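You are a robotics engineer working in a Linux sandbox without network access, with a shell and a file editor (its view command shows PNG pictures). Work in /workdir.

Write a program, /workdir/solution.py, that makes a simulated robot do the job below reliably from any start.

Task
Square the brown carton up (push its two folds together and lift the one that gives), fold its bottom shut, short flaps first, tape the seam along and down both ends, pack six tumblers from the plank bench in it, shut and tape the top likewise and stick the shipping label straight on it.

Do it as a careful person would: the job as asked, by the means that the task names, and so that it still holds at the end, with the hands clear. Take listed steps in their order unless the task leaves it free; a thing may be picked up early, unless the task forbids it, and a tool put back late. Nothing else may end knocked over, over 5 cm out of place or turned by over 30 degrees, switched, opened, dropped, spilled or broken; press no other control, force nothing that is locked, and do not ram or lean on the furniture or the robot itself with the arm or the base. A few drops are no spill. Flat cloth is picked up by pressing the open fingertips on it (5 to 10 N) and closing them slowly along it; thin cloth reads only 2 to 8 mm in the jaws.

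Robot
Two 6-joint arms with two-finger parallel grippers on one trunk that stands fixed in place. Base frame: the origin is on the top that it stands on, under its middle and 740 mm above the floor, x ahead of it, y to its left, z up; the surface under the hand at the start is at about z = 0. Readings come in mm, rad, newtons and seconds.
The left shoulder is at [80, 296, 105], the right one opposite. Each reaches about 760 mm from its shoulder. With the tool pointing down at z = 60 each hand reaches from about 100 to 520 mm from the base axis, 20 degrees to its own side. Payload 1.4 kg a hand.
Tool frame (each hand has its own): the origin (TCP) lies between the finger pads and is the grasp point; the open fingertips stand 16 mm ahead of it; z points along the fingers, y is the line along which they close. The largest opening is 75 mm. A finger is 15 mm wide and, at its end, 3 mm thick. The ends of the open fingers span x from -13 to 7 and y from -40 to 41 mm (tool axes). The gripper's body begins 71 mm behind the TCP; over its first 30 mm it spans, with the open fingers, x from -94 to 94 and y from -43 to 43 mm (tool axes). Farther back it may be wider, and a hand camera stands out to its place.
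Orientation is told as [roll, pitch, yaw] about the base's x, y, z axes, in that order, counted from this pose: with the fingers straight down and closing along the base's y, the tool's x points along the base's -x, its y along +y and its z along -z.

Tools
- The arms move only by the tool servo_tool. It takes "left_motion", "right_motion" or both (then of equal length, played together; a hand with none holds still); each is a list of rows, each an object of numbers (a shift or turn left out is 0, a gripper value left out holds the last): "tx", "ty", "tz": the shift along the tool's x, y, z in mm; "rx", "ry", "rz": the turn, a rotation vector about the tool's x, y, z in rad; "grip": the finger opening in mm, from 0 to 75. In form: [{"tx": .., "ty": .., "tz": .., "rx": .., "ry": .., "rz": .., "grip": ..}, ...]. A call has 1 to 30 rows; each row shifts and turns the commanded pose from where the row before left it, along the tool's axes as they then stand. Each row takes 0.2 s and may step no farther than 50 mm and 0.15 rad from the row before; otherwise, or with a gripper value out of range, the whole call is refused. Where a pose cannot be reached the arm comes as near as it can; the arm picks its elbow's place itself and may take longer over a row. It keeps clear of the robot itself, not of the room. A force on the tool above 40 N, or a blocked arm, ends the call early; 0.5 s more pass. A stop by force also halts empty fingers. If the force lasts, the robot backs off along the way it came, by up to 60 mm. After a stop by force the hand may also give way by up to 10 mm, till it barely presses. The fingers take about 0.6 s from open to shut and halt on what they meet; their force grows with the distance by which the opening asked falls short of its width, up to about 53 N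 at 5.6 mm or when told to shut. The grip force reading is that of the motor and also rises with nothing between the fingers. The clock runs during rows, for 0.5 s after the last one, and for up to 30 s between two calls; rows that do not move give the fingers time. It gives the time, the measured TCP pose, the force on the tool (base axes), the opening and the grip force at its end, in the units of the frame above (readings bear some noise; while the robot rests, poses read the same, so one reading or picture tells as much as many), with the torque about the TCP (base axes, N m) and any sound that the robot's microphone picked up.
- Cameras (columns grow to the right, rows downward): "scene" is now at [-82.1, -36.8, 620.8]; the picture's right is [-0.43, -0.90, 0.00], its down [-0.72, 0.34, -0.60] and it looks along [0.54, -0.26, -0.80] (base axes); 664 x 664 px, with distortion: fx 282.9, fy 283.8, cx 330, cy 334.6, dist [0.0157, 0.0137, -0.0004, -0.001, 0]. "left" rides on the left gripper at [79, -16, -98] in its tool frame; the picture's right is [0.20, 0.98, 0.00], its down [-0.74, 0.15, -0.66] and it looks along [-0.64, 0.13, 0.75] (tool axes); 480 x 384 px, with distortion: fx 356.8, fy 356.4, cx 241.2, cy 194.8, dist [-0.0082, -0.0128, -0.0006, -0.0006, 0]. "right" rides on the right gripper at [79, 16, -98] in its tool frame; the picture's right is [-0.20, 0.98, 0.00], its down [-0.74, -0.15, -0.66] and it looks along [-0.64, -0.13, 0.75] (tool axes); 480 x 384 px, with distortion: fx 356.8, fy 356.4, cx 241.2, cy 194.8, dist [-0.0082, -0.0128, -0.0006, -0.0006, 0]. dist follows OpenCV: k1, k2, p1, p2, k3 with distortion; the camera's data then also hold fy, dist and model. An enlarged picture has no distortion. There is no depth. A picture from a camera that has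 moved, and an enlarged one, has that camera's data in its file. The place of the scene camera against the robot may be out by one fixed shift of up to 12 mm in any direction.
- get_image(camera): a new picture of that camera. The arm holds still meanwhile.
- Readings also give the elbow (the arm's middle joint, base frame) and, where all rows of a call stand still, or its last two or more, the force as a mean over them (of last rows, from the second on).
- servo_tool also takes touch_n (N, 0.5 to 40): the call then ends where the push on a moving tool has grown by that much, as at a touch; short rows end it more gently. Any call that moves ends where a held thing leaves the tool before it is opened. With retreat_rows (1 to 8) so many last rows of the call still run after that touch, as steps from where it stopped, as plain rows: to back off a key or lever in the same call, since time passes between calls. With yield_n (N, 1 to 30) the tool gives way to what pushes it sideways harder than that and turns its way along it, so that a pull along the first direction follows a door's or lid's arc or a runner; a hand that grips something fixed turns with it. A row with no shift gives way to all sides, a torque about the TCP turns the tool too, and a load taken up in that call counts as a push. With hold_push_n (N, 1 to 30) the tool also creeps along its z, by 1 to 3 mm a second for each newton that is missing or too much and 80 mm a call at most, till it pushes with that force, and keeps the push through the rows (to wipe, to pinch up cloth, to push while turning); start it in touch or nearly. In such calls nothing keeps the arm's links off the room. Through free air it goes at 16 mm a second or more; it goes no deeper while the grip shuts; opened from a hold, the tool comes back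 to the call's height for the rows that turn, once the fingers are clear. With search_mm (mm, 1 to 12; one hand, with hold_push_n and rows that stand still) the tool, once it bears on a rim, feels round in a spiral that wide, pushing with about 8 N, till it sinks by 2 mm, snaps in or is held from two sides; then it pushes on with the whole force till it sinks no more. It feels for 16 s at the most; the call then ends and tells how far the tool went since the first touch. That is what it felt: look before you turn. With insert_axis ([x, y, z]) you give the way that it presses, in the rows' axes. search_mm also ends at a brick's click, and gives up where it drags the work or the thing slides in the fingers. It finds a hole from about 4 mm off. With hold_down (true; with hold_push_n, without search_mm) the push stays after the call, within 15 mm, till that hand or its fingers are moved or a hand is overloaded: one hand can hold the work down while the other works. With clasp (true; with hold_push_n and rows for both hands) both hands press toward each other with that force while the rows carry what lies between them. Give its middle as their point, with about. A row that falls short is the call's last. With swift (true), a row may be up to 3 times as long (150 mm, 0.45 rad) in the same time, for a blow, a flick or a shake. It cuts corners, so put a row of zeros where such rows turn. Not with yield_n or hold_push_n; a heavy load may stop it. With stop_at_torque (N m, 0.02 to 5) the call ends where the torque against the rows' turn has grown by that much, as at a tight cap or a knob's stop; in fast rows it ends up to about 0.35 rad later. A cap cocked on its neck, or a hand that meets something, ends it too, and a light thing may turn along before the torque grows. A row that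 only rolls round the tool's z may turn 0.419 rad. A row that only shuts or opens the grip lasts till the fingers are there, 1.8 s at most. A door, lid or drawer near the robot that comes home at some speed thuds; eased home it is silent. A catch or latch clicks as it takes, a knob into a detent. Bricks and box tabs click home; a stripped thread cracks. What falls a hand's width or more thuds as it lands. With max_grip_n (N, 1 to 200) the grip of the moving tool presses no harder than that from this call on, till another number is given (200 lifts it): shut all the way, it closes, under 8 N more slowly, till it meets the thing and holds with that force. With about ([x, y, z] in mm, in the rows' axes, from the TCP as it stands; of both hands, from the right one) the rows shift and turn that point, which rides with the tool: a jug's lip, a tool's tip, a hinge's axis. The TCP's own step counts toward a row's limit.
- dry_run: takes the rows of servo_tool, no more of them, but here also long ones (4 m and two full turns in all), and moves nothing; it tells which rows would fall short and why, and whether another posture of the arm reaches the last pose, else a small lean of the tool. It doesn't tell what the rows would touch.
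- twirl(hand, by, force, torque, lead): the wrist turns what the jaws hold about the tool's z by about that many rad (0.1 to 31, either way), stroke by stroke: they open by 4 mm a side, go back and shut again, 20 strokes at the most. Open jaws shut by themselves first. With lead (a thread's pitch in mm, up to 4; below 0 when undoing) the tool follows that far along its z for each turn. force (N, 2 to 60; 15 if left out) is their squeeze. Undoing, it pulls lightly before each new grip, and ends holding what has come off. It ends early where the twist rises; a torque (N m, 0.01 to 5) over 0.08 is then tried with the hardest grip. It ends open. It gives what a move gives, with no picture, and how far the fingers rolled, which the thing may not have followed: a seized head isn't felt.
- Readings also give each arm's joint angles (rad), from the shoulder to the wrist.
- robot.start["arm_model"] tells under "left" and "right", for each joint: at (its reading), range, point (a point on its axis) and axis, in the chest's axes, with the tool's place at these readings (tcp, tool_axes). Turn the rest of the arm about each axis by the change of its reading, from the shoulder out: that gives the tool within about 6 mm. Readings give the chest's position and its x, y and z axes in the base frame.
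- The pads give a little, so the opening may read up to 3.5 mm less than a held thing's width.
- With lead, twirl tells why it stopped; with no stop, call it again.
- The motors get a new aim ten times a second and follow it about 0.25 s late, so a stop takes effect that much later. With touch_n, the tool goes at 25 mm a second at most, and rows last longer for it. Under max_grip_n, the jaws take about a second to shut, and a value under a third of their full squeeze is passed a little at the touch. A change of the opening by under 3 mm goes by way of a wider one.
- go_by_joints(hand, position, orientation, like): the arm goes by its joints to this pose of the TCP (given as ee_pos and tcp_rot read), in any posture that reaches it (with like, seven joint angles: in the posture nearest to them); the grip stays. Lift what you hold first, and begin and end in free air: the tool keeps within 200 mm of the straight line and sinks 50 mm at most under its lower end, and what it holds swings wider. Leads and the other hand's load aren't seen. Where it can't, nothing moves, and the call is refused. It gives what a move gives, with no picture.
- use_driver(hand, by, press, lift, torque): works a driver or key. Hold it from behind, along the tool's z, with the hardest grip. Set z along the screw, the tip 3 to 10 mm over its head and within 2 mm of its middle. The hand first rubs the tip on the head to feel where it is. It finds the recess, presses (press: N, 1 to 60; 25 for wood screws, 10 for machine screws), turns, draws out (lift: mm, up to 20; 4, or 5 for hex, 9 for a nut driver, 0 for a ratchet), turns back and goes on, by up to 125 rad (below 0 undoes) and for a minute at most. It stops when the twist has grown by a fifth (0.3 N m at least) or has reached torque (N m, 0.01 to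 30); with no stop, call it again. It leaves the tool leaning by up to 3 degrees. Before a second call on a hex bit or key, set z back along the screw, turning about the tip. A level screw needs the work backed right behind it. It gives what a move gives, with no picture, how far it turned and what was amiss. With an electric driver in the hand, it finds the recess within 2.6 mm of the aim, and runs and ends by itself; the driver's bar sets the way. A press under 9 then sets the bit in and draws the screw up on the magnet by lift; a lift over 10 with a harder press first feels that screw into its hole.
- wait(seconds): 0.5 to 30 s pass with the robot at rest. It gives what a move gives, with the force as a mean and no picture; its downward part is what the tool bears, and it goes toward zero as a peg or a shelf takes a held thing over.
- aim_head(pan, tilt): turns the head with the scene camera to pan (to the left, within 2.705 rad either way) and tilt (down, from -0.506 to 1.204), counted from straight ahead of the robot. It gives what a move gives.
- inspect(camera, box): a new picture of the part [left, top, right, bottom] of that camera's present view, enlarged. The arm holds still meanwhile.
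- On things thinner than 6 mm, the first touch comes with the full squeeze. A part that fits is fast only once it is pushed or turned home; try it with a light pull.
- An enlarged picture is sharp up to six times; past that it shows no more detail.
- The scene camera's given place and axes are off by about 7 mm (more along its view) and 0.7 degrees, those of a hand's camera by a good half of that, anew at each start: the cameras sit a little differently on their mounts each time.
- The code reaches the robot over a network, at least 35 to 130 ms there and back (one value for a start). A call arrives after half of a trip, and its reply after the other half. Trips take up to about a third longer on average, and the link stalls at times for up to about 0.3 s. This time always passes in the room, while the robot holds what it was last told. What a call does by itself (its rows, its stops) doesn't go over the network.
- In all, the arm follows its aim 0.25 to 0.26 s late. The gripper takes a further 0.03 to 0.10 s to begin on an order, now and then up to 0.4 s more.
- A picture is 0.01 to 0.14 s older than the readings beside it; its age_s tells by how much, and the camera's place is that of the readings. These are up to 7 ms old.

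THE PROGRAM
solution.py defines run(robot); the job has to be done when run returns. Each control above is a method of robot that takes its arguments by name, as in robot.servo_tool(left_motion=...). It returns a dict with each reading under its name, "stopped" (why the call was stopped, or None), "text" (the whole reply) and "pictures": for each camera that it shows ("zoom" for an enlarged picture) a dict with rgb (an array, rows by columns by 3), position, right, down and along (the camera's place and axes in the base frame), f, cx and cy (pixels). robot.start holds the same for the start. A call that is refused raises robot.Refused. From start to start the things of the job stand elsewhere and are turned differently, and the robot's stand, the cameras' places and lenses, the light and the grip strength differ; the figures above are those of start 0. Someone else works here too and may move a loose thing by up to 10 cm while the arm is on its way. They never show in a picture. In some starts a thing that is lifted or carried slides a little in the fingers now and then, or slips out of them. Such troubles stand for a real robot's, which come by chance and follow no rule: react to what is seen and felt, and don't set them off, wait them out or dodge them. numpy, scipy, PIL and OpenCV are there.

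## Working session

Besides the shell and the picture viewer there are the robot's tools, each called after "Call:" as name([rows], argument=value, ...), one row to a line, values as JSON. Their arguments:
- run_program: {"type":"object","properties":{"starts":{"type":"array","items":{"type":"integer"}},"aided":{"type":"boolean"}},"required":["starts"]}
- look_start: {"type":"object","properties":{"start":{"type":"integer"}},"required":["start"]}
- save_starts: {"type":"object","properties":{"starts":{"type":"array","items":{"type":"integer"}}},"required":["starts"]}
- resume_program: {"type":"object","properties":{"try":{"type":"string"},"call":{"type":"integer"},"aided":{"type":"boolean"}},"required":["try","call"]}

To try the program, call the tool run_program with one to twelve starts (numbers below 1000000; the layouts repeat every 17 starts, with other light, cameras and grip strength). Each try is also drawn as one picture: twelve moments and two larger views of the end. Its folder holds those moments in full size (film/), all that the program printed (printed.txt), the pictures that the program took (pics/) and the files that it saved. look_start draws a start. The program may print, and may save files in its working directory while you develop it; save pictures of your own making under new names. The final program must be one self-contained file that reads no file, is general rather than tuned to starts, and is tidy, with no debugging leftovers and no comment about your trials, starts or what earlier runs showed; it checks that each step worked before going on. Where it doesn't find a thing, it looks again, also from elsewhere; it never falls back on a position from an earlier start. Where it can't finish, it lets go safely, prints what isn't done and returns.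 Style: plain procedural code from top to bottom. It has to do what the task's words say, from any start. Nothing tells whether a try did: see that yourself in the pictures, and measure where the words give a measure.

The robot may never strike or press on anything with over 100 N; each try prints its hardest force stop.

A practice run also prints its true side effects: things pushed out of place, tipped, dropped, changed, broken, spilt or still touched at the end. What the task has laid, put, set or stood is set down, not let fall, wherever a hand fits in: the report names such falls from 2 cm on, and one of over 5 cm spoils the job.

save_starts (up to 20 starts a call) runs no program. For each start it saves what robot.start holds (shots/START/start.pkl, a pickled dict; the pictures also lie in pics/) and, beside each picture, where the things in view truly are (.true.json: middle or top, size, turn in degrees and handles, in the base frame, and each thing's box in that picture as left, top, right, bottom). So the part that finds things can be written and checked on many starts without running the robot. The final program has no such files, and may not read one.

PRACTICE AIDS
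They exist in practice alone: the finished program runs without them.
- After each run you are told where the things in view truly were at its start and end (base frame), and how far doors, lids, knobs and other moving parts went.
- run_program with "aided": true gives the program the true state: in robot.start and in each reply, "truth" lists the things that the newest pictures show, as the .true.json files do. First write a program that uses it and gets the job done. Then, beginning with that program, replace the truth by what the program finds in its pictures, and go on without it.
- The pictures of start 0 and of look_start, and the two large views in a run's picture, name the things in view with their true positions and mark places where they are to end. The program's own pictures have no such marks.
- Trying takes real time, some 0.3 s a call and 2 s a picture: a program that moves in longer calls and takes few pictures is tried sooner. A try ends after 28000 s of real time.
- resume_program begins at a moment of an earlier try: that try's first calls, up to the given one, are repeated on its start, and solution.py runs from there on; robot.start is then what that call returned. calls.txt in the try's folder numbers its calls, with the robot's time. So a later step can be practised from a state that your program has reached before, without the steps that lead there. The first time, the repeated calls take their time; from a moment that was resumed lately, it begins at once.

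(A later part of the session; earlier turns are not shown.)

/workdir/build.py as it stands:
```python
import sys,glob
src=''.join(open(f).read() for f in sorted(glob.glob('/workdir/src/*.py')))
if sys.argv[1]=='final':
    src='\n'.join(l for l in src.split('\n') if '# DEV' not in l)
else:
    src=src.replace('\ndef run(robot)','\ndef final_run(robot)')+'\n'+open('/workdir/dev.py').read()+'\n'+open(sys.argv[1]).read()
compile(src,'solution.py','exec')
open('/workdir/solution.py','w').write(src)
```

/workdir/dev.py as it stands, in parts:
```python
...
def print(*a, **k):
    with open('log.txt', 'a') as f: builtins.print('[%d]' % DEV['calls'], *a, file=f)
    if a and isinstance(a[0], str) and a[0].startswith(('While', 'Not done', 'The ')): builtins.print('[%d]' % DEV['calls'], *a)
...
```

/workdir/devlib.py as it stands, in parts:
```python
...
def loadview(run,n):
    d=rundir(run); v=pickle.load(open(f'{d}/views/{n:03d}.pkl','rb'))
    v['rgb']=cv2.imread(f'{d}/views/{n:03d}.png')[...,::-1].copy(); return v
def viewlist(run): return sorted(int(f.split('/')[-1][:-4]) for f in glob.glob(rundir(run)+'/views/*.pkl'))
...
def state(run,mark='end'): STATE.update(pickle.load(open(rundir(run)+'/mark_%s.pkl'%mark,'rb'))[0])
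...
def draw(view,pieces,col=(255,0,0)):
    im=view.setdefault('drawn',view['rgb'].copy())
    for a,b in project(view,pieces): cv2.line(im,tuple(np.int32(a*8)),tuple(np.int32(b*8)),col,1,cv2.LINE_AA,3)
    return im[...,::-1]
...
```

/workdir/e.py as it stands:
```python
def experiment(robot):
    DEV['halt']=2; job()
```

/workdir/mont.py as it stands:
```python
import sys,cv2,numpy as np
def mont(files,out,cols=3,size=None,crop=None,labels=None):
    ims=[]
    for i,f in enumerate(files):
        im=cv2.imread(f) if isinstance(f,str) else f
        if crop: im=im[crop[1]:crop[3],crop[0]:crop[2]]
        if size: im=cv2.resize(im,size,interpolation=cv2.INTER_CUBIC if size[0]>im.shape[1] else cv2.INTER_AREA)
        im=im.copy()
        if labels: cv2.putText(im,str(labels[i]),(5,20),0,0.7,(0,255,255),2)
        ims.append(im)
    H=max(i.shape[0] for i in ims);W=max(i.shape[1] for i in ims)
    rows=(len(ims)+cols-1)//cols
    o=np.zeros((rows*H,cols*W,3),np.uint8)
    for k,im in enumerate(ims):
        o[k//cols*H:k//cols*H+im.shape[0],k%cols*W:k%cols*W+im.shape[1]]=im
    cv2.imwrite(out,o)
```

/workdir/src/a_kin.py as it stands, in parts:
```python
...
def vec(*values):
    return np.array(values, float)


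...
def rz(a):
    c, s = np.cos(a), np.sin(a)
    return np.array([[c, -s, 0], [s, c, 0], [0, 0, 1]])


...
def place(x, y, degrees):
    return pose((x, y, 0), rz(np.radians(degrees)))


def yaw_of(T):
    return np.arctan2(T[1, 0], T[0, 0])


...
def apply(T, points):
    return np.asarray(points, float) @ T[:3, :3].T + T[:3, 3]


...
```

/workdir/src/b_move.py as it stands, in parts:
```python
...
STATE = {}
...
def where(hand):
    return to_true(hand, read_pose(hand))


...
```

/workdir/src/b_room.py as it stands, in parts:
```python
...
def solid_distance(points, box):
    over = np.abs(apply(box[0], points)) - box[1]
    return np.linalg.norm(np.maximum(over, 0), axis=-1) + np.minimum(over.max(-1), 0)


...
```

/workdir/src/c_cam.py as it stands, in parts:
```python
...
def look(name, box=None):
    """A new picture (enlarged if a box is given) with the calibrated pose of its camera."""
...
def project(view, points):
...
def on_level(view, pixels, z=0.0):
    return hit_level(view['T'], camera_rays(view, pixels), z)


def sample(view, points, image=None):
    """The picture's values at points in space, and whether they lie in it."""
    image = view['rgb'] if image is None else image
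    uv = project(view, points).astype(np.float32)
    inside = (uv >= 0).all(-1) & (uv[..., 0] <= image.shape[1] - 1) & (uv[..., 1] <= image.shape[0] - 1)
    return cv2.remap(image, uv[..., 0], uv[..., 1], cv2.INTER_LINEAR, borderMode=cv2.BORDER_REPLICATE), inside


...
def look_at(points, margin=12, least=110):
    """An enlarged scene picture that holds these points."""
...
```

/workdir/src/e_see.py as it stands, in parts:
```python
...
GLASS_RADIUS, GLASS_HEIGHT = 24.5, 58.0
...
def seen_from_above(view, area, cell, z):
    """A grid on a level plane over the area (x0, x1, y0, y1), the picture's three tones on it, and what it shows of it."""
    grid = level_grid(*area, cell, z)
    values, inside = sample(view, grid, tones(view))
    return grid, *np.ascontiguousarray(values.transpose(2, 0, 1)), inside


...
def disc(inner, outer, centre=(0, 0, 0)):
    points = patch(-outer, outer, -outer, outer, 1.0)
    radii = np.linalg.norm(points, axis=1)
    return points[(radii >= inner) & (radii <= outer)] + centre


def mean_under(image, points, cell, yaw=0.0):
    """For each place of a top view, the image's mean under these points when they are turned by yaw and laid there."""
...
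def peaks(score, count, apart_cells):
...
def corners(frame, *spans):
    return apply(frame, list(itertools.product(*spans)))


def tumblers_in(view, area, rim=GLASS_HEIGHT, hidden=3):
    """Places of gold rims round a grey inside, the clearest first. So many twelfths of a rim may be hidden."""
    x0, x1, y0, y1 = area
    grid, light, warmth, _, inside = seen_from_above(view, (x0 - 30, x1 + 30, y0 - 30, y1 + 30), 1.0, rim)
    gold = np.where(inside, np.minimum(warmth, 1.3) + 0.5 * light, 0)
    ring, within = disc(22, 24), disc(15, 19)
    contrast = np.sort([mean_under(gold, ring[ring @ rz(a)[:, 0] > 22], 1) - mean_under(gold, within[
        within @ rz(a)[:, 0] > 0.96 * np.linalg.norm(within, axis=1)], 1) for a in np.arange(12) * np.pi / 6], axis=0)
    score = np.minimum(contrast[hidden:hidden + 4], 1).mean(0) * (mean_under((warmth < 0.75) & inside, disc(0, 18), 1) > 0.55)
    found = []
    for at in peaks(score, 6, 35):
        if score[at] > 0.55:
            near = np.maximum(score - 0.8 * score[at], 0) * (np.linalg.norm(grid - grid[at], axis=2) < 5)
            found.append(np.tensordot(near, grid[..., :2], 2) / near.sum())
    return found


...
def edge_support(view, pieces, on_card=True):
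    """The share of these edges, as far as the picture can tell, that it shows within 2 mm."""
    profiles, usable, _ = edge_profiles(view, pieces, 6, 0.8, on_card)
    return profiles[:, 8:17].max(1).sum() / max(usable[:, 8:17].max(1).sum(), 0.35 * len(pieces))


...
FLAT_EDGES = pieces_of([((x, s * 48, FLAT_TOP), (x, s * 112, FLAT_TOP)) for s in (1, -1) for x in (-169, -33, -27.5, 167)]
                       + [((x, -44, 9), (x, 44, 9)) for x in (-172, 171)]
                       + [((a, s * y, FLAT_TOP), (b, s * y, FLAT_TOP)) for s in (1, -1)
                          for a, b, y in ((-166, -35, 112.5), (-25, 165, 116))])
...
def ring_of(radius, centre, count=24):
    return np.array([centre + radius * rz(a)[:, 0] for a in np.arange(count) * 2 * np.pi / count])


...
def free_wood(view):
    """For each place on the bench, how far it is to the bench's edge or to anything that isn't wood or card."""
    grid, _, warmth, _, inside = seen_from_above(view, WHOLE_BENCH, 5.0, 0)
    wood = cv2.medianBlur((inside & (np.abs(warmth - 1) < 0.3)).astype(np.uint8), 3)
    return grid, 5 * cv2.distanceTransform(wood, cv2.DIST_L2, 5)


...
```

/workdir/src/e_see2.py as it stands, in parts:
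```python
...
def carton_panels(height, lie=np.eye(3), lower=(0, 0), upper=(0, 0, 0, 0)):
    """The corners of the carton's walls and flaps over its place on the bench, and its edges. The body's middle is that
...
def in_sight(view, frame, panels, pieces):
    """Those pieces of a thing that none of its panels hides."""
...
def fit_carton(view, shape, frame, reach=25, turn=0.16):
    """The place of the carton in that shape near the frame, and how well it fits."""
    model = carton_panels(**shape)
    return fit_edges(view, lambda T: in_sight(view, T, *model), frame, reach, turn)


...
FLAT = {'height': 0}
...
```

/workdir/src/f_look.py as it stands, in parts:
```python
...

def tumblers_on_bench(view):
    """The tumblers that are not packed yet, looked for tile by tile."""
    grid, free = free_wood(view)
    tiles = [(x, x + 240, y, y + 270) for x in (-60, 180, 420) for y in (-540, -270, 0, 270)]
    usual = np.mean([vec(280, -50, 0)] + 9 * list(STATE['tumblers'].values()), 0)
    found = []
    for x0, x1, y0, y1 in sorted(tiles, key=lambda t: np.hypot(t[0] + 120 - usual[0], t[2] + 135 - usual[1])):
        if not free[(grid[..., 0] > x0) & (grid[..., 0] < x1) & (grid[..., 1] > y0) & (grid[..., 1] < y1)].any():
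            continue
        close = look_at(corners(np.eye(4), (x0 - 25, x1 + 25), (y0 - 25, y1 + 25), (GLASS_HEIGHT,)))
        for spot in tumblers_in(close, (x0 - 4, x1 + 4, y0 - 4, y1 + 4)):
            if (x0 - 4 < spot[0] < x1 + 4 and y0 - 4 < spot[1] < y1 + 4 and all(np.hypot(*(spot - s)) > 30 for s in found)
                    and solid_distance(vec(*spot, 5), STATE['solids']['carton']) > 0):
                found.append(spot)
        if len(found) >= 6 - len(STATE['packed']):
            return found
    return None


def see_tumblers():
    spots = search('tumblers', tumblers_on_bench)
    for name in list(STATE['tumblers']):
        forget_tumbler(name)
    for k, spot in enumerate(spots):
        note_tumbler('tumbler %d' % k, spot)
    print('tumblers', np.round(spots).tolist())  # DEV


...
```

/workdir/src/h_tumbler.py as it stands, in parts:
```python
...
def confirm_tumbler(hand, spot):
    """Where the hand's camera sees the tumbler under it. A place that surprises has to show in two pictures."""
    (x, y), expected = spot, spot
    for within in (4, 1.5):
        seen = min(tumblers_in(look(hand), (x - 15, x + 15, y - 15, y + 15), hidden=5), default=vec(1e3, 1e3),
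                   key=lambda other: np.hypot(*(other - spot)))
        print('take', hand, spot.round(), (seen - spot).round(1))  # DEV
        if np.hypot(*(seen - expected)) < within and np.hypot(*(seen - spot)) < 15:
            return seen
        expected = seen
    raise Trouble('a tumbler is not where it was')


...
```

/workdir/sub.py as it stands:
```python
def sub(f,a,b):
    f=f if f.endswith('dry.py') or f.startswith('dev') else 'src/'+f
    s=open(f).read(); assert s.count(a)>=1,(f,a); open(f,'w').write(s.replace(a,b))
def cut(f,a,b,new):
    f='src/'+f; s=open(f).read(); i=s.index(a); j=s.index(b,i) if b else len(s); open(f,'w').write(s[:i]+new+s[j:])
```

```bash
cd /workdir; cat > t.py <<'EOF'
from devlib import *
state('063_start4','trouble2')
v=loadview('063_start4',173)
print([ (t['name'],t.get('centre')) for t in v['truth'] if 'umbler' in t['name']])
def probe(view,spot,hidden=3):
    x,y=spot
    grid, light, warmth, _, inside = seen_from_above(view, (x-45,x+45,y-45,y+45), 1.0, GLASS_HEIGHT)
    gold = np.where(inside, np.minimum(warmth, 1.3) + 0.5 * light, 0)
    ring, within = disc(22, 24), disc(15, 19)
    contrast = np.sort([mean_under(gold, ring[ring @ rz(a)[:, 0] > 22], 1) - mean_under(gold, within[
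        within @ rz(a)[:, 0] > 0.96 * np.linalg.norm(within, axis=1)], 1) for a in np.arange(12) * np.pi / 6], axis=0)
    score = np.minimum(contrast[hidden:hidden + 4], 1).mean(0)
    sub=score[37:54,37:54]; r,c=np.unravel_index(sub.argmax(),sub.shape); r+=37;c+=37
    d=np.linalg.norm(grid-grid[r,c],axis=2)<18
    return round(float(score[r,c]),2), round(float((warmth[d]<0.75).mean()),2), np.quantile(warmth[d],[.25,.5,.75]).round(2), np.round(contrast[:,r,c],2)
for t in v['truth']:
    if 'umbler' in t['name']: print(t['centre'], probe(v,t['centre'][:2]))
print(viewlist('063_start4')[-25:])
EOF
python3 t.py
```

```text
[('tumbler', [424.0, -142.0, 29.0]), ('tumbler', [407.0, -38.0, 29.0]), ('tumbler', [379.0, 61.0, 29.0]), ('tumbler', [500.0, -97.0, 29.0]), ('tumbler', [364.0, 160.0, 29.0]), ('tumbler', [462.0, 118.0, 29.0])]
[424.0, -142.0, 29.0] (0.0, 0.83, array([0.14, 0.23, 0.31]), array([-0.  , -0.  ,  0.  ,  0.  ,  0.  ,  0.  ,  0.  ,  0.  ,  0.22,  0.63,  2.63,  3.13], dtype=float32))
[407.0, -38.0, 29.0] (0.6, 0.79, array([0.43, 0.54, 0.7 ]), array([0.15, 0.26, 0.41, 0.49, 0.63, 0.64, 0.65, 0.68, 0.73, 0.88, 0.89, 0.93], dtype=float32))
[379.0, 61.0, 29.0] (0.5, 0.66, array([0.46, 0.62, 0.82]), array([0.28, 0.36, 0.38, 0.4 , 0.53, 0.53, 0.54, 0.58, 0.64, 0.71, 0.76, 0.93], dtype=float32))
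[500.0, -97.0, 29.0] (0.51, 0.95, array([0.43, 0.49, 0.58]), array([-2.75, -2.68, -0.1 ,  0.22,  0.27,  0.77,  0.77,  0.77,  0.79,  0.86,  0.95,  1.  ], dtype=float32))
[364.0, 160.0, 29.0] (0.57, 0.69, array([0.44, 0.59, 0.79]), array([0.35, 0.37, 0.46, 0.54, 0.56, 0.58, 0.59, 0.7 , 0.74, 0.79, 0.8 , 0.83], dtype=float32))
[462.0, 118.0, 29.0] (0.59, 0.76, array([0.44, 0.54, 0.75]), array([0.37, 0.49, 0.49, 0.55, 0.59, 0.59, 0.65, 0.66, 0.71, 0.73, 0.81, 0.9 ], dtype=float32))
[204, 205, 206, 207, 208, 209, 210, 211, 212, 215, 216, 217, 218, 219, 220, 221, 222, 223, 224, 225, 226, 227, 229, 230, 231]
```

```bash
cd /workdir; cat > t.py <<'EOF'
from devlib import *
import itertools
def scores(view, area, rim=GLASS_HEIGHT, hidden=3):
    x0, x1, y0, y1 = area
    grid, light, warmth, _, inside = seen_from_above(view, (x0 - 30, x1 + 30, y0 - 30, y1 + 30), 1.0, rim)
    gold = np.where(inside, np.minimum(warmth, 1.3) + 0.5 * light, 0)
    ring, within = disc(22, 24), disc(15, 19)
    contrast = np.sort([mean_under(gold, ring[ring @ rz(a)[:, 0] > 22], 1) - mean_under(gold, within[
        within @ rz(a)[:, 0] > 0.96 * np.linalg.norm(within, axis=1)], 1) for a in np.arange(12) * np.pi / 6], axis=0)
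    grey=mean_under((warmth < 0.85) & inside, disc(0, 18), 1)
    score = np.minimum(contrast[hidden:hidden + 4], 1).mean(0) * (grey > 0.5)
    return [(score[at],grid[at][:2],grey[at]) for at in peaks(score, 8, 35)]
T=[];F=[]
for d in sorted(glob.glob('/workdir/runs/06[0-3]_*')):
    r=d.split('/')[-1]
    try: state(r)
    except Exception as e: continue
    if 'bench hue' not in STATE: continue
    tt=[];ff=[];n=0
    for c in viewlist(r):
        if c<52: continue
        v=loadview(r,c)
        if v['name']!='scene' or v['dist'].any() or not v['truth']: continue
        tum=[np.array(t['centre'][:2]) for t in v['truth'] if 'umbler' in t['name']]
        ctr=on_level(v,[(v['rgb'].shape[1]/2,)*2],58)[0]
        if not (-100<ctr[0]<700 and abs(ctr[1])<600): continue
        n+=1
        if n>14: break
        for s,p,g in scores(v,(ctr[0]-130,ctr[0]+130,ctr[1]-140,ctr[1]+140)):
            uv=project(v,ring_of(26,(*p,58)))
            if uv.min()<0 or uv.max()>v['rgb'].shape[0]: continue
            if any(np.hypot(*(p-t))<8 for t in tum): tt.append(s)
            else: ff.append((round(float(s),2),c,p.round().tolist()))
    if tt: print(r,len(tt),np.sort(tt)[:4].round(2),np.median(tt).round(2),sorted(ff)[-3:])
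EOF
python3 t.py
```

```text
060_start0 10 [0.16 0.8  0.89 0.9 ] 0.93 [(0.23, 55, [109.0, -290.0]), (0.23, 57, [339.0, -97.0]), (0.23, 59, [108.0, -290.0])]
060_start2 9 [0.83 0.84 0.86 0.87] 0.87 [(0.31, 55, [31.0, -199.0]), (0.32, 120, [466.0, -88.0]), (0.32, 120, [471.0, -2.0])]
060_start4 13 [0.19 0.4  0.43 0.5 ] 0.92 [(0.22, 60, [564.0, -254.0]), (0.24, 53, [564.0, -254.0]), (0.31, 97, [504.0, -634.0])]
060_start9 10 [0.61 0.87 0.97 0.97] 0.99 [(0.33, 57, [283.0, -20.0]), (0.44, 53, [271.0, 58.0]), (0.44, 58, [270.0, 58.0])]
063_start0 19 [0.23 0.78 0.78 0.83] 0.92 [(0.24, 55, [108.0, -290.0]), (0.24, 59, [109.0, -291.0]), (0.24, 82, [109.0, -291.0])]
063_start2 17 [0.25 0.42 0.64 0.65] 0.81 [(0.32, 120, [467.0, -87.0]), (0.32, 133, [33.0, -199.0]), (0.33, 120, [472.0, -2.0])]
063_start4 22 [0.11 0.11 0.35 0.47] 0.86 [(0.24, 110, [390.0, -217.0]), (0.25, 53, [563.0, -253.0]), (0.33, 100, [502.0, -639.0])]
063_start9 10 [0.54 0.91 0.95 0.98] 0.99 [(0.34, 53, [282.0, -21.0]), (0.4, 58, [270.0, 58.0]), (0.42, 53, [271.0, 58.0])]
```

```bash
cd /workdir; cat > t.py <<'EOF'
from devlib import *
state('063_start4','trouble2')
v=loadview('063_start4',173)
grid, light, warmth, red, inside = seen_from_above(v, (320,520,-80,210), 0.5, GLASS_HEIGHT)
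rgb=sample(v,grid)[0]
g=np.minimum(warmth,1.3)+0.5*light
n=lambda a,lo,hi: cv2.cvtColor(np.clip((a-lo)/(hi-lo)*255,0,255).astype(np.uint8),cv2.COLOR_GRAY2BGR)
cv2.imwrite('v/a.png',np.vstack([np.hstack([rgb[...,::-1],n(warmth,0,2)]),np.hstack([n(light,3.5,5.6),n(red,-.5,.5)])]))
EOF
python3 t.py
```

```text
(no output)
```

View /workdir/v/a.png

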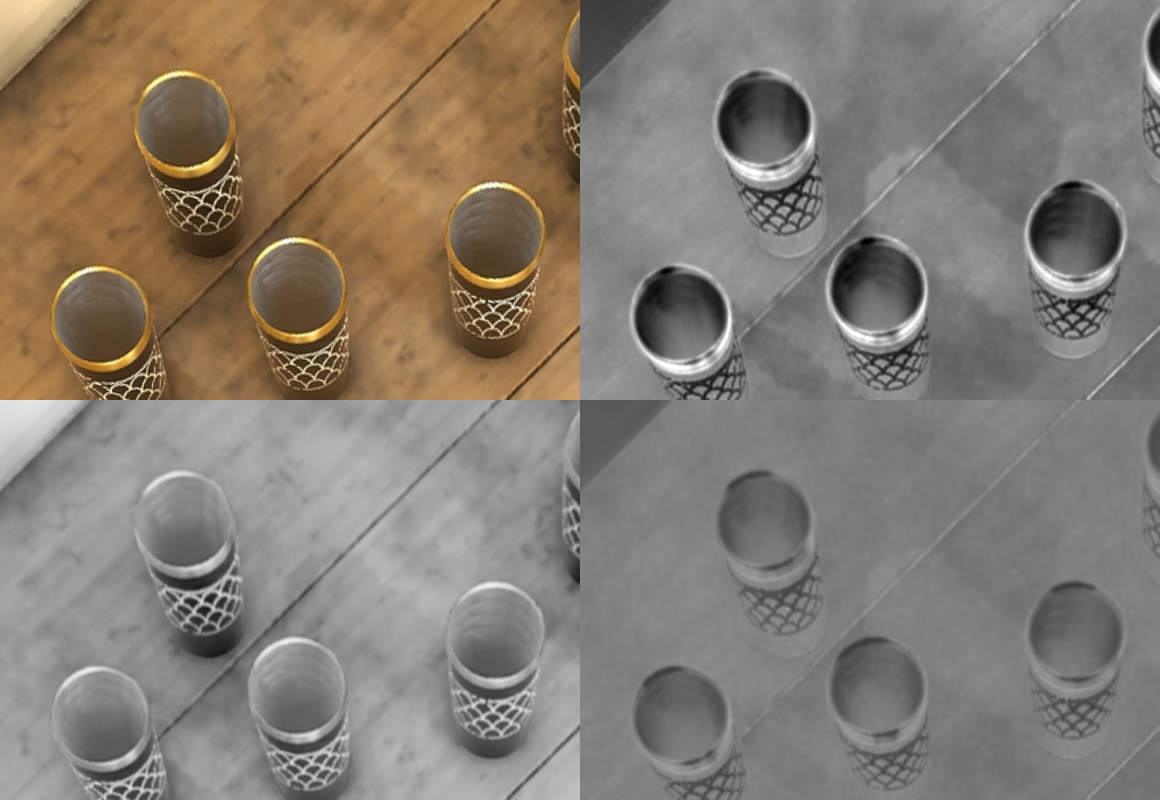

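```bash
cd /workdir; cat > t.py <<'EOF'
from sub import sub, cut
sub('e_see.py','''    """Places of gold rims round a grey inside, the clearest first. So many twelfths of a rim may be hidden."""''','''    """Gold rims round a grey inside: how clear each is, and its place. So many twelfths of a rim may be hidden."""''')
sub('e_see.py','''(mean_under((warmth < 0.75) & inside, disc(0, 18), 1) > 0.55)''','''(mean_under((warmth < 0.85) & inside, disc(0, 18), 1) > 0.5)''')
sub('e_see.py','''        if score[at] > 0.55:
''','''        if score[at] > 0.36:
''')
sub('e_see.py','''found.append(np.tensordot(near, grid[..., :2], 2) / near.sum())''','''found.append((score[at], np.tensordot(near, grid[..., :2], 2) / near.sum()))''')
cut('f_look.py','def tumblers_on_bench','def see_tumblers','''def tumblers_on_bench(view):
    """The tumblers that are not packed yet, looked for tile by tile till all of them are beyond doubt."""
    grid, free = free_wood(view)
    tiles = [(x, x + 240, y, y + 270) for x in (-60, 180, 420) for y in (-540, -270, 0, 270)]
    known = list(STATE['tumblers'].values())
    usual, count, found = np.mean([vec(280, -50, 0)] + 9 * known, 0), 6 - len(STATE['packed']), []
    for x0, x1, y0, y1 in sorted(tiles, key=lambda t: np.hypot(t[0] + 120 - usual[0], t[2] + 135 - usual[1])):
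        if not free[(grid[..., 0] > x0) & (grid[..., 0] < x1) & (grid[..., 1] > y0) & (grid[..., 1] < y1)].any():
            continue
        close = look_at(corners(np.eye(4), (x0 - 25, x1 + 25), (y0 - 25, y1 + 25), (GLASS_HEIGHT,)))
        for score, spot in tumblers_in(close, (x0 - 4, x1 + 4, y0 - 4, y1 + 4)):
            if (x0 - 4 < spot[0] < x1 + 4 and y0 - 4 < spot[1] < y1 + 4 and all(np.hypot(*(spot - s)) > 30 for _, s in found)
                    and min(solid_distance(vec(*spot, 5), STATE['solids'][name]) for name in ('carton', 'feeder')) > 10):
                found.append((score + any(np.hypot(*(spot - s[:2])) < 10 for s in known), spot))
        if sum(score > 0.55 for score, _ in found) >= count:
            break
    return [spot for _, spot in sorted(found, key=lambda find: -find[0])[:count]] if len(found) >= count else None


''')
sub('h_tumbler.py','''        seen = min(tumblers_in(look(hand), (x - 15, x + 15, y - 15, y + 15), hidden=5), default=vec(1e3, 1e3),
                   key=lambda other: np.hypot(*(other - spot)))
''','''        rims = tumblers_in(look(hand), (x - 15, x + 15, y - 15, y + 15), hidden=5)
        seen = min((rim for score, rim in rims if score > 0.45), default=vec(1e3, 1e3), key=lambda rim: np.hypot(*(rim - spot)))
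''')
EOF
python3 t.py; grep -n "tumblers_in" src/*.py dry.py; python3 build.py e.py; LAST=square_up ./dd 0 | tail -3
```

```text
src/e_see.py:73:def tumblers_in(view, area, rim=GLASS_HEIGHT, hidden=3):
src/f_look.py:101:        for score, spot in tumblers_in(close, (x0 - 4, x1 + 4, y0 - 4, y1 + 4)):
src/h_tumbler.py:23:        rims = tumblers_in(look(hand), (x - 15, x + 15, y - 15, y + 15), hidden=5)
dry.py:59:    tumblers_in=lambda v,a,**k:[vec(a[0]+15,a[2]+15)])
    if np.hypot(*(seen - expected)) < within and np.hypot(*(seen - spot)) < 15:
       ~~~~~~~~^^^^^^^^^^^^^^^^^^^^
TypeError: numpy.hypot() argument after * must be an iterable, not numpy.float64
```

```bash
cd /workdir; sed -i 's/tumblers_in=lambda v,a,\*\*k:\[vec(a\[0\]+15,a\[2\]+15)\]/tumblers_in=lambda v,a,**k:[(1,vec(a[0]+15,a[2]+15))]/' dry.py; LAST=square_up ./dd 0 | tail -3; python3 build.py e.py
```

```text
   at 100 [164. 133.]
   at 135 [239.  94.]
== square_up cpu 1 sim 67 
```

Call:
run_program(starts=[0,2,4,9], aided=true)

```text
start 0: the program ran to its end; ended at 551 s after 277 calls; force stops 0; side effects: tape gun is still touched; carton back bottom is still touched; carton front bottom is still touched; picture: runs/072_start0/film.png
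truly, at the start (base frame, mm): tumbler middle [315.0, -142.0, 29.0], turned -34.0 degrees; brown carton inside top [215.0, -459.0, 74.0], turned -48.0 degrees; tumbler middle [351.0, -256.0, 29.0], turned -64.0 degrees; tumbler middle [171.0, -127.0, 29.0], turned -77.0 degrees; tumbler middle [250.0, -197.0, 29.0], turned -54.0 degrees; tumbler middle [475.0, -276.0, 29.0], turned -133.0 degrees; tumbler middle [272.0, -50.0, 29.0], turned -69.0 degrees; shipping label middle [414.0, -134.0, 75.0], turned -40.0 degrees; brown carton front top flap middle [306.0, -379.0, 2.0], turned to 0.0 degrees (shut 90.0, open 0.0); brown carton left top flap middle [283.0, -359.0, 8.0], turned to 0.0 degrees (shut 90.0, open 0.0); label feeder middle [436.0, -109.0, 38.0], turned -40.0 degrees; brown carton back top flap middle [399.0, -483.0, 11.0], turned to 0.0 degrees (shut 90.0, open 0.0); brown carton left wall middle [225.0, -410.0, 8.0], turned to 2.0 degrees (shut 90.0, open 0.0); brown carton back wall middle [338.0, -537.0, 11.0], turned to 178.0 degrees (shut 90.0, open 0.0); brown carton left bottom flap middle [167.0, -462.0, 8.0], turned to 0.0 degrees (shut 90.0, open 0.0); brown carton front bottom flap middle [184.0, -487.0, 2.0], turned to 0.0 degrees (shut 90.0, open 0.0)
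truly, at the end (base frame, mm): brown carton middle [183.0, 42.0, 117.0], turned -170.0 degrees; tumbler middle [463.0, -362.0, 29.0], turned -80.0 degrees; brown carton inside top [195.0, -29.0, 156.0], turned -170.0 degrees; tumbler middle [395.0, 42.0, 29.0], turned 101.0 degrees; tumbler middle [380.0, 139.0, 29.0], turned -37.0 degrees; tumbler middle [498.0, -444.0, 29.0], turned 179.0 degrees; tumbler middle [360.0, 219.0, 29.0], turned -36.0 degrees; tumbler middle [475.0, -276.0, 29.0], turned -133.0 degrees; shipping label middle [414.0, -134.0, 75.0], turned -40.0 degrees; brown carton back bottom flap middle [195.0, -67.0, 171.0], turned to 75.9 degrees (shut 90.0, open 0.0); brown carton right bottom flap middle [127.0, -42.0, 158.0], turned to 90.3 degrees (shut 90.0, open 0.0); brown carton front bottom flap middle [189.0, 7.0, 171.0], turned to 75.6 degrees (shut 90.0, open 0.0); red tape gun middle [330.0, -574.0, 109.0], turned 38.0 degrees; brown carton back wall middle [200.0, -101.0, 116.0], turned to 92.8 degrees (shut 90.0, open 0.0); brown carton right wall middle [91.0, -47.0, 116.0], turned to 87.2 degrees (shut 90.0, open 0.0); brown carton left bottom flap middle [257.0, -17.0, 158.0], turned to 90.2 degrees (shut 90.0, open 0.0)
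truly, parts that move: brown carton front top flap turns from 90 (shut) to 0 (open) degrees: 0 at the start, 0 to 0.8 on the way, 0.7 at the end; brown carton left top flap turns from 90 (shut) to 0 (open) degrees: 0 at the start, 0 to 0 on the way, 0 at the end; brown carton back top flap turns from 90 (shut) to 0 (open) degrees: 0 at the start, 0 to 1.5 on the way, 0.9 at the end; brown carton left wall turns from 90 (shut) to 0 (open) degrees: 2 at the start, 2 to 135 on the way, 87.2 at the end; brown carton back wall turns from 90 (shut) to 0 (open) degrees: 178 at the start, 45 to 178 on the way, 92.8 at the end; brown carton left bottom flap turns from 90 (shut) to 0 (open) degrees: 0 at the start, 0 to 153.2 on the way, 90.2 at the end; brown carton front bottom flap turns from 90 (shut) to 0 (open) degrees: 0 at the start, 0 to 90.4 on the way, 75.6 at the end; brown carton back bottom flap turns from 90 (shut) to 0 (open) degrees: 0 at the start, 0 to 90.4 on the way, 75.9 at the end
[231] While taping the bottom: a move ended early: stopped in row 25 (left hand): the arm was blocked (hand on something outside); the commanded pose is now the measured one
[275] While taping the bottom: a move ended early: stopped in row 24 (left hand): the arm was blocked (hand on something outside); the commanded pose is now the measured one
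halted
calls 277 clock 551 real 809

start 2: the program ran to its end; ended at 330 s after 187 calls; force stops 0; side effects: none; picture: runs/072_start2/film.png
truly, at the start (base frame, mm): tumbler middle [269.0, 6.0, 29.0], turned -106.0 degrees; brown carton inside top [144.0, -153.0, 74.0], turned -86.0 degrees; tumbler middle [337.0, 95.0, 29.0], turned -98.0 degrees; tumbler middle [184.0, 84.0, 29.0], turned -82.0 degrees; tumbler middle [309.0, 208.0, 29.0], turned -109.0 degrees; tumbler middle [212.0, 179.0, 29.0], turned -66.0 degrees; tumbler middle [186.0, 9.0, 29.0], turned -96.0 degrees; shipping label middle [384.0, -43.0, 75.0], turned -92.0 degrees; brown carton back top flap middle [275.0, -283.0, 11.0], turned to 0.0 degrees (shut 90.0, open 0.0); carton leaflet middle [591.0, -367.0, 133.0], turned -81.0 degrees; brown carton back wall middle [194.0, -289.0, 11.0], turned to 178.0 degrees (shut 90.0, open 0.0); brown carton front top flap middle [264.0, -143.0, 2.0], turned to 0.0 degrees (shut 90.0, open 0.0); brown carton left top flap middle [258.0, -114.0, 8.0], turned to 0.0 degrees (shut 90.0, open 0.0); label feeder middle [417.0, -45.0, 38.0], turned -92.0 degrees; red tape gun middle [173.0, -487.0, 29.0], turned 15.0 degrees; brown carton left wall middle [181.0, -120.0, 8.0], turned to 2.0 degrees (shut 90.0, open 0.0)
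truly, at the end (base frame, mm): brown carton middle [211.0, 69.0, 2.0], turned -95.0 degrees; tumbler middle [404.0, 196.0, 29.0], turned -78.0 degrees; tumbler middle [364.0, 295.0, 29.0], turned -89.0 degrees; tumbler middle [384.0, -281.0, 29.0], turned -158.0 degrees; tumbler middle [202.0, 360.0, 29.0], turned 16.0 degrees; tumbler middle [384.0, -378.0, 29.0], turned 163.0 degrees; tumbler middle [425.0, -460.0, 29.0], turned -179.0 degrees; shipping label middle [437.0, -28.0, 75.0], turned -94.0 degrees; brown carton back top flap middle [291.0, 57.0, 145.0], turned to 0.0 degrees (shut 90.0, open 0.0); brown carton back wall middle [210.0, 63.0, 145.0], turned to 92.6 degrees (shut 90.0, open 0.0); brown carton back bottom flap middle [129.0, 70.0, 145.0], turned to 0.0 degrees (shut 90.0, open 0.0); brown carton left top flap middle [296.0, 161.0, 74.0], turned to 0.0 degrees (shut 90.0, open 0.0); brown carton left wall middle [219.0, 168.0, 74.0], turned to 87.4 degrees (shut 90.0, open 0.0); brown carton left bottom flap middle [142.0, 174.0, 74.0], turned to 1.2 degrees (shut 90.0, open 0.0)
truly, parts that move: brown carton back top flap turns from 90 (shut) to 0 (open) degrees: 0 at the start, 0 to 0 on the way, 0 at the end; brown carton back wall turns from 90 (shut) to 0 (open) degrees: 178 at the start, 45 to 178 on the way, 92.6 at the end; brown carton front top flap turns from 90 (shut) to 0 (open) degrees: 0 at the start, 0 to 0.1 on the way, 0.1 at the end; brown carton left top flap turns from 90 (shut) to 0 (open) degrees: 0 at the start, 0 to 0 on the way, 0 at the end; brown carton left wall turns from 90 (shut) to 0 (open) degrees: 2 at the start, 2 to 135 on the way, 87.4 at the end; brown carton left bottom flap turns from 90 (shut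) to 0 (open) degrees: 0 at the start, 0 to 11.6 on the way, 1.2 at the end; brown carton front bottom flap turns from 90 (shut) to 0 (open) degrees: 0 at the start, 0 to 0.1 on the way, 0.1 at the end; brown carton back bottom flap turns from 90 (shut) to 0 (open) degrees: 0 at the start, 0 to 0 on the way, 0 at the end
[167] While standing it bottom up: the carton cannot be brought to its place
[185] While standing it bottom up: the carton cannot be brought to its place
halted
calls 187 clock 323 real 496

start 4: the program ran to its end; ended at 259 s after 149 calls; force stops 0; side effects: none; picture: runs/072_start4/film.png
truly, at the start (base frame, mm): tumbler middle [239.0, -89.0, 29.0], turned -45.0 degrees; tumbler middle [400.0, -301.0, 29.0], turned 38.0 degrees; tumbler middle [239.0, -204.0, 29.0], turned -45.0 degrees; tumbler middle [354.0, -204.0, 29.0], turned -45.0 degrees; tumbler middle [296.0, -146.0, 29.0], turned -45.0 degrees; tumbler middle [182.0, -146.0, 29.0], turned -45.0 degrees; shipping label middle [469.0, -267.0, 75.0], turned -45.0 degrees; label feeder middle [492.0, -243.0, 38.0], turned -45.0 degrees; brown carton left top flap middle [376.0, -387.0, 8.0], turned to 0.0 degrees (shut 90.0, open 0.0); brown carton front top flap middle [400.0, -406.0, 2.0], turned to 0.0 degrees (shut 90.0, open 0.0); brown carton left wall middle [322.0, -442.0, 8.0], turned to 2.0 degrees (shut 90.0, open 0.0); brown carton back top flap middle [499.0, -505.0, 11.0], turned to 0.0 degrees (shut 90.0, open 0.0); brown carton left bottom flap middle [267.0, -497.0, 8.0], turned to 0.0 degrees (shut 90.0, open 0.0); brown carton front bottom flap middle [285.0, -521.0, 2.0], turned to 0.0 degrees (shut 90.0, open 0.0); brown carton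 back wall middle [442.0, -562.0, 11.0], turned to 178.0 degrees (shut 90.0, open 0.0); brown carton back bottom flap middle [384.0, -620.0, 11.0], turned to 0.0 degrees (shut 90.0, open 0.0)
truly, at the end (base frame, mm): brown carton middle [343.0, -463.0, 2.0], turned -45.0 degrees; tumbler middle [424.0, -140.0, 29.0], turned 3.0 degrees; brown carton inside top [315.0, -491.0, 74.0], turned -45.0 degrees; tumbler middle [405.0, -39.0, 29.0], turned 14.0 degrees; tumbler middle [379.0, 61.0, 29.0], turned 89.0 degrees; tumbler middle [363.0, 158.0, 29.0], turned -65.0 degrees; tumbler middle [500.0, -99.0, 29.0], turned 71.0 degrees; tumbler middle [462.0, 120.0, 29.0], turned 145.0 degrees; shipping label middle [469.0, -267.0, 75.0], turned -45.0 degrees; brown carton left wall middle [322.0, -442.0, 8.0], turned to 2.0 degrees (shut 90.0, open 0.0); brown carton left top flap middle [376.0, -387.0, 8.0], turned to 0.0 degrees (shut 90.0, open 0.0); brown carton front top flap middle [400.0, -406.0, 2.0], turned to 0.0 degrees (shut 90.0, open 0.0); brown carton left bottom flap middle [267.0, -497.0, 8.0], turned to 0.0 degrees (shut 90.0, open 0.0); brown carton front bottom flap middle [285.0, -521.0, 2.0], turned to 0.0 degrees (shut 90.0, open 0.0); brown carton back wall middle [442.0, -562.0, 11.0], turned to 178.0 degrees (shut 90.0, open 0.0); brown carton back top flap middle [499.0, -505.0, 11.0], turned to 0.0 degrees (shut 90.0, open 0.0)
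truly, parts that move: brown carton left top flap turns from 90 (shut) to 0 (open) degrees: 0 at the start, 0 to 0 on the way, 0 at the end; brown carton front top flap turns from 90 (shut) to 0 (open) degrees: 0 at the start, 0 to 0 on the way, 0 at the end; brown carton left wall turns from 90 (shut) to 0 (open) degrees: 2 at the start, 2 to 2 on the way, 2 at the end; brown carton back top flap turns from 90 (shut) to 0 (open) degrees: 0 at the start, 0 to 0 on the way, 0 at the end; brown carton left bottom flap turns from 90 (shut) to 0 (open) degrees: 0 at the start, 0 to 0 on the way, 0 at the end; brown carton front bottom flap turns from 90 (shut) to 0 (open) degrees: 0 at the start, 0 to 0 on the way, 0 at the end; brown carton back wall turns from 90 (shut) to 0 (open) degrees: 178 at the start, 178 to 178 on the way, 178 at the end; brown carton back bottom flap turns from 90 (shut) to 0 (open) degrees: 0 at the start, 0 to 0 on the way, 0 at the end
[130] While squaring the carton up: the carton has been moved
[147] While squaring the carton up: the carton has been moved
halted
calls 149 clock 258 real 412

start 9: the program ran to its end; ended at 524 s after 284 calls; force stops 0; side effects: tape gun is still touched; carton back bottom is still touched; carton front bottom is still touched; picture: runs/072_start9/film.png
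truly, at the start (base frame, mm): tumbler middle [189.0, 83.0, 29.0], turned -100.0 degrees; brown carton inside top [94.0, -78.0, 74.0], turned -91.0 degrees; tumbler middle [343.0, -130.0, 29.0], turned -110.0 degrees; tumbler middle [199.0, 161.0, 29.0], turned -60.0 degrees; tumbler middle [369.0, 267.0, 29.0], turned -89.0 degrees; tumbler middle [278.0, 168.0, 29.0], turned -63.0 degrees; tumbler middle [208.0, 301.0, 29.0], turned -79.0 degrees; shipping label middle [312.0, 22.0, 75.0], turned -81.0 degrees; carton leaflet middle [588.0, -196.0, 133.0], turned -88.0 degrees; brown carton back top flap middle [213.0, -220.0, 11.0], turned to 0.0 degrees (shut 90.0, open 0.0); red tape gun middle [194.0, -430.0, 29.0], turned 0.0 degrees; label feeder middle [344.0, 26.0, 38.0], turned -81.0 degrees; brown carton back wall middle [132.0, -219.0, 11.0], turned to 178.0 degrees (shut 90.0, open 0.0); brown carton front top flap middle [215.0, -80.0, 2.0], turned to 0.0 degrees (shut 90.0, open 0.0); brown carton left top flap middle [212.0, -50.0, 8.0], turned to 0.0 degrees (shut 90.0, open 0.0); brown carton back bottom flap middle [51.0, -218.0, 11.0], turned to 0.0 degrees (shut 90.0, open 0.0)
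truly, at the end (base frame, mm): brown carton middle [169.0, 38.0, 117.0], turned -168.0 degrees; tumbler middle [358.0, 323.0, 29.0], turned -79.0 degrees; brown carton inside top [184.0, -32.0, 156.0], turned -168.0 degrees; tumbler middle [360.0, -200.0, 29.0], turned -123.0 degrees; tumbler middle [277.0, 402.0, 29.0], turned -10.0 degrees; tumbler middle [197.0, 442.0, 29.0], turned -75.0 degrees; tumbler middle [400.0, -281.0, 29.0], turned 130.0 degrees; tumbler middle [419.0, -360.0, 29.0], turned 179.0 degrees; shipping label middle [411.0, 94.0, 75.0], turned -82.0 degrees; brown carton right bottom flap middle [118.0, -48.0, 158.0], turned to 90.2 degrees (shut 90.0, open 0.0); brown carton back bottom flap middle [188.0, -69.0, 171.0], turned to 75.7 degrees (shut 90.0, open 0.0); brown carton front bottom flap middle [177.0, 4.0, 171.0], turned to 75.5 degrees (shut 90.0, open 0.0); red tape gun middle [181.0, -438.0, 127.0], turned 1.0 degrees; brown carton right wall middle [83.0, -54.0, 116.0], turned to 88.0 degrees (shut 90.0, open 0.0); brown carton back wall middle [195.0, -103.0, 116.0], turned to 92.0 degrees (shut 90.0, open 0.0); brown carton left bottom flap middle [247.0, -17.0, 158.0], turned to 89.8 degrees (shut 90.0, open 0.0)
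truly, parts that move: brown carton back top flap turns from 90 (shut) to 0 (open) degrees: 0 at the start, 0 to 0 on the way, 0 at the end; brown carton back wall turns from 90 (shut) to 0 (open) degrees: 178 at the start, 45 to 178 on the way, 92 at the end; brown carton front top flap turns from 90 (shut) to 0 (open) degrees: 0 at the start, 0 to 0.2 on the way, 0.2 at the end; brown carton left top flap turns from 90 (shut) to 0 (open) degrees: 0 at the start, 0 to 0 on the way, 0 at the end; brown carton back bottom flap turns from 90 (shut) to 0 (open) degrees: 0 at the start, -0.4 to 90.3 on the way, 75.7 at the end; brown carton left wall turns from 90 (shut) to 0 (open) degrees: 2 at the start, 2 to 135 on the way, 88.1 at the end; brown carton left bottom flap turns from 90 (shut) to 0 (open) degrees: 0 at the start, 0 to 152.1 on the way, 89.8 at the end; brown carton front bottom flap turns from 90 (shut) to 0 (open) degrees: 0 at the start, 0 to 90.3 on the way, 75.5 at the end
[241] While taping the bottom: a move ended early: stopped in row 25 (left hand): the arm was blocked (hand on something outside); the commanded pose is now the measured one
[282] While taping the bottom: a move ended early: stopped in row 25 (left hand): the arm was blocked (hand on something outside); the commanded pose is now the measured one
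halted
calls 284 clock 523 real 781
```

```bash
cd /workdir; HIDE='take|relocate' ./o 072_start0 128 233
```

```text
/workdir/runs/072_start0
[128] drag -8.0 [2 3 -8]
[129] drag -8.0 [6 4 -7]
[130] drag -7.0 [5 3 -7]
[131] drag -7.0 [4 2 -6]
[134] carton [182 -43] -87.8 [0.96]
[134] C=([180,27,2.0],-88,0) I=([141,26,74.0],-88)
[134] route 21.997 3
[134] drag 23 2 margin 18
[136] confirm 0.97 0
[138] drag -6.0 [0 3 -7]
[141] carton [192 -23] -88.6 [0.96]
[141] C=([190,47,2.0],-89,0) I=([151,47,74.0],-89)
[143] confirm 0.97 0
[153] fold 8.2 337 [0.2 0.7]
[155] span -23 [40 92]
[156] at 100 [165 134]
[159] at 135 [224 96]
[163] carton [202 48] -91.7 [0.94 0.23]
[163] C=([202,50,2.0],-91,0) I=([163,50,74.0],-91) Kb=0 Kt=0 Lb=1 Lt=0
[163] MARK square_up clock 317.6 real 470 cpu 69
[163] carry 53 2 margin 14
[165] confirm 0.93 1
[169] carton [195 -19] -89.5 [0.93]
[169] C=([194,-16,2.0],-90,0) I=([154,-17,74.0],-90) Lb=1 Lt=0 Rb=0 Rt=0
[169] clasp left 15 0.45 [37 37 37]
[169] clasp right 13 0.45 [37 30 30]
[171] confirm 0.93 1
[177] carton [180 -10] -92.4 [0.75 0.45]
[177] C=([106,-7,117.0],-94,90) Fb=0 I=([178,-12,156.0],-94) Kb=0 L=94 Lb=1 Lt=0 R=94 Rb=0
[177] MARK stand_bottom_up clock 348.6 real 513 cpu 74
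[177] carry 16 2 margin 7
[179] confirm 0.79 0
[183] carton [192 -6] -90.8 [0.84]
[183] C=([119,-6,117.0],-92,90) Fb=0 I=([190,-8,156.0],-92) Kb=0 Lb=1 Lt=0 Rb=1
[185] confirm 0.82 0
[186] fold (45, 4) [-0 65 196] [-1 -64 199]
[187] fold (138, 7) [-4 77 112] [-5 -78 114]
[189] fold (np.float64(63.0),) [0 54 183] [-1 -52 185]
[190] tight way left 16 [-10, 57]
[190] tight way right 15 [-10, 59]
[192] carton [191 -5] -90.5 [0.85 0.54]
[192] C=([118,-5,117.0],-92,90) Fb=0 I=([189,-7,156.0],-92) Kb=0
[192] flaps [92, 89, 0, 0]
[192] MARK fold_bottom_short_flaps clock 381.7 real 555 cpu 78
[192] turn by flap 35.17764451849371 right
[192] tight way right 4 [59, -9]
[198] tight way right 15 [-9, 59]
[200] carton [187 -36] 10.1 [0.8]
[200] C=([174,35,117.0],-169,90) Fb=0 I=([187,-36,156.0],-169) Kb=0
[202] confirm 0.82 1
[203] fold (45, 4) [-1 42 203] [-0 -38 204]
[204] fold (90, 7) [0 19 166] [-2 -20 160]
[206] fold (np.float64(15.0),) [-0 58 213] [0 -56 214]
[209] carton [186 -37] 11.1 [0.71 0.5 ]
[209] C=([174,33,117.0],-168,90) Fb=52 I=([189,-37,156.0],-168) Kb=52
[209] flaps [84, 84, 50, 53]
[209] MARK fold_bottom_long_flaps clock 422.0 real 608 cpu 83
[211] gun [589.21 -714.39] 44.802596217204226 0.5094339622641509
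[211] gun goal [259.21 -624.39] 44.802596217204226
[211] drag gun 1 18
[214] drag -10.0 [-10 4 -16]
[215] drag -10.0 [-16 6 -14]
[216] drag -10.0 [-12 4 -10]
[217] drag -10.0 [-11 5 -8]
[221] gun [279.46 -636.08] 38.00761420439446 0.9433962264150944
[223] confirm gun 0.83 [4.6 3.5 0 ] 0.6
[228] palm 25
[230] confirm 0.81 0
[231] STOP ['stopped in row 25 (left hand): the arm was blocked (hand on something outside); the commanded pose is now the measured one']
[231] While taping the bottom: a move ended early: stopped in row 25 (left hand): the arm was blocked (hand on something outside); the commanded pose is now the measured one
[231] ['tape_bottom', 'tape_shut', 'tape_seam', 'move', 'play']
[231] MARK trouble1 clock 477.9 real 683 cpu 90
[233] C=([173,41,117.0],-168,90) Fb=75 I=([187,-29,156.0],-168) Kb=75
```

```bash
cd /workdir; HIDE='take|relocate' ./o 072_start2 135 170;  HIDE='take|relocate' ./o 072_start4 115 150
```

```text
/workdir/runs/072_start2
[137] tumblers [[420.0, -461.0], [379.0, -379.0], [379.0, -281.0], [362.0, 300.0], [402.0, 199.0], [199.0, 367.0]]
[137] MARK make_room clock 245.2 real 372 cpu 62
[137] route 21.993 7
[137] drag 198 5 margin 18
[139] confirm 0.91 1
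[141] drag -2.0 [-2 2 -3]
[142] drag -3.0 [-1 3 -4]
[145] carton [191 -26] -94.6 [0.94]
[145] C=([202,43,2.0],-94,0) I=([163,46,74.0],-94)
[147] confirm 0.95 0
[157] fold 8.2 342 [-0.3 0.1]
[159] span -25 [40 92]
[160] at 100 [167 133]
[163] at 135 [220 78]
[167] carton [207 66] -95.2 [0.85 0.4 ]
[167] C=([211,69,2.0],-95,0) I=([171,73,74.0],-95) Kb=0 Kt=0 Lb=1 Lt=0
[167] MARK square_up clock 318.3 real 460 cpu 66
[167] carry 72 5 margin -33
[167] While standing it bottom up: the carton cannot be brought to its place
[167] ['stand_bottom_up', 'tip_over', 'bring_carton']
[167] MARK trouble1 clock 318.3 real 460 cpu 66
[169] C=([211,69,2.0],-95,0) I=([171,73,74.0],-95) Kb=0 Kt=0 Lb=1 Lt=0
/workdir/runs/072_start4
[128] tumblers [[497.0, -99.0], [420.0, -140.0], [401.0, -39.0], [377.0, 61.0], [460.0, 120.0], [361.0, 158.0]]
[128] MARK make_room clock 233.8 real 363 cpu 66
[128] route 21.983 17
[128] drag 528 45 margin 18
[130] confirm 0.65 23
[130] While squaring the carton up: the carton has been moved
[130] ['square_up', 'fetch_carton', 'drag', 'confirm_carton']
[130] MARK trouble1 clock 239.8 real 369 cpu 67
[132] C=([343,-463,2.0],-45,0) Fb=0 Ft=0 I=([315,-491,74.0],-45) K=178 Kt=0 L=2 Lb=0 Lt=0
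[143] tumblers [[497.0, -99.0], [420.0, -140.0], [401.0, -39.0], [377.0, 61.0], [460.0, 120.0], [361.0, 158.0]]
[145] route 21.983 17
[145] drag 528 45 margin 18
[147] confirm 0.74 13
[147] While squaring the carton up: the carton has been moved
[147] ['square_up', 'fetch_carton', 'drag', 'confirm_carton']
[147] MARK trouble2 clock 258.3 real 409 cpu 76
[149] C=([343,-463,2.0],-45,0) Fb=0 Ft=0 I=([315,-491,74.0],-45) K=178 Kt=0 L=2 Lb=0 Lt=0
[149] MARK end clock 258.3 real 412 cpu 76
```

```bash
cd /workdir; cat > t.py <<'EOF'
from devlib import *
state('072_start4','trouble1')
ims=[]
for c in (130,147):
    v=loadview('072_start4',c); f=v['carton']; print(f[:2,3],np.degrees(yaw_of(f)))
    seen,s=fit_carton(v,FLAT,f,14,0); print(seen[:2,3],s, edge_support(v,in_sight(v,f,*carton_panels(**FLAT))))
    draw(v,apply(f,FLAT_EDGES),(0,255,0)); ims.append(draw(v,apply(seen,FLAT_EDGES)))
cv2.imwrite('v/a.png',np.hstack(ims))
EOF
python3 t.py
```

```text
[ 387.85 -512.52] -45.38464800489948
[ 402.08 -495.07] 0.6493246898079941 0.8555425827473698
[ 387.85 -512.52] -45.38464800489948
[ 395.65 -502.22] 0.7353401604750949 0.8554228517265449
```

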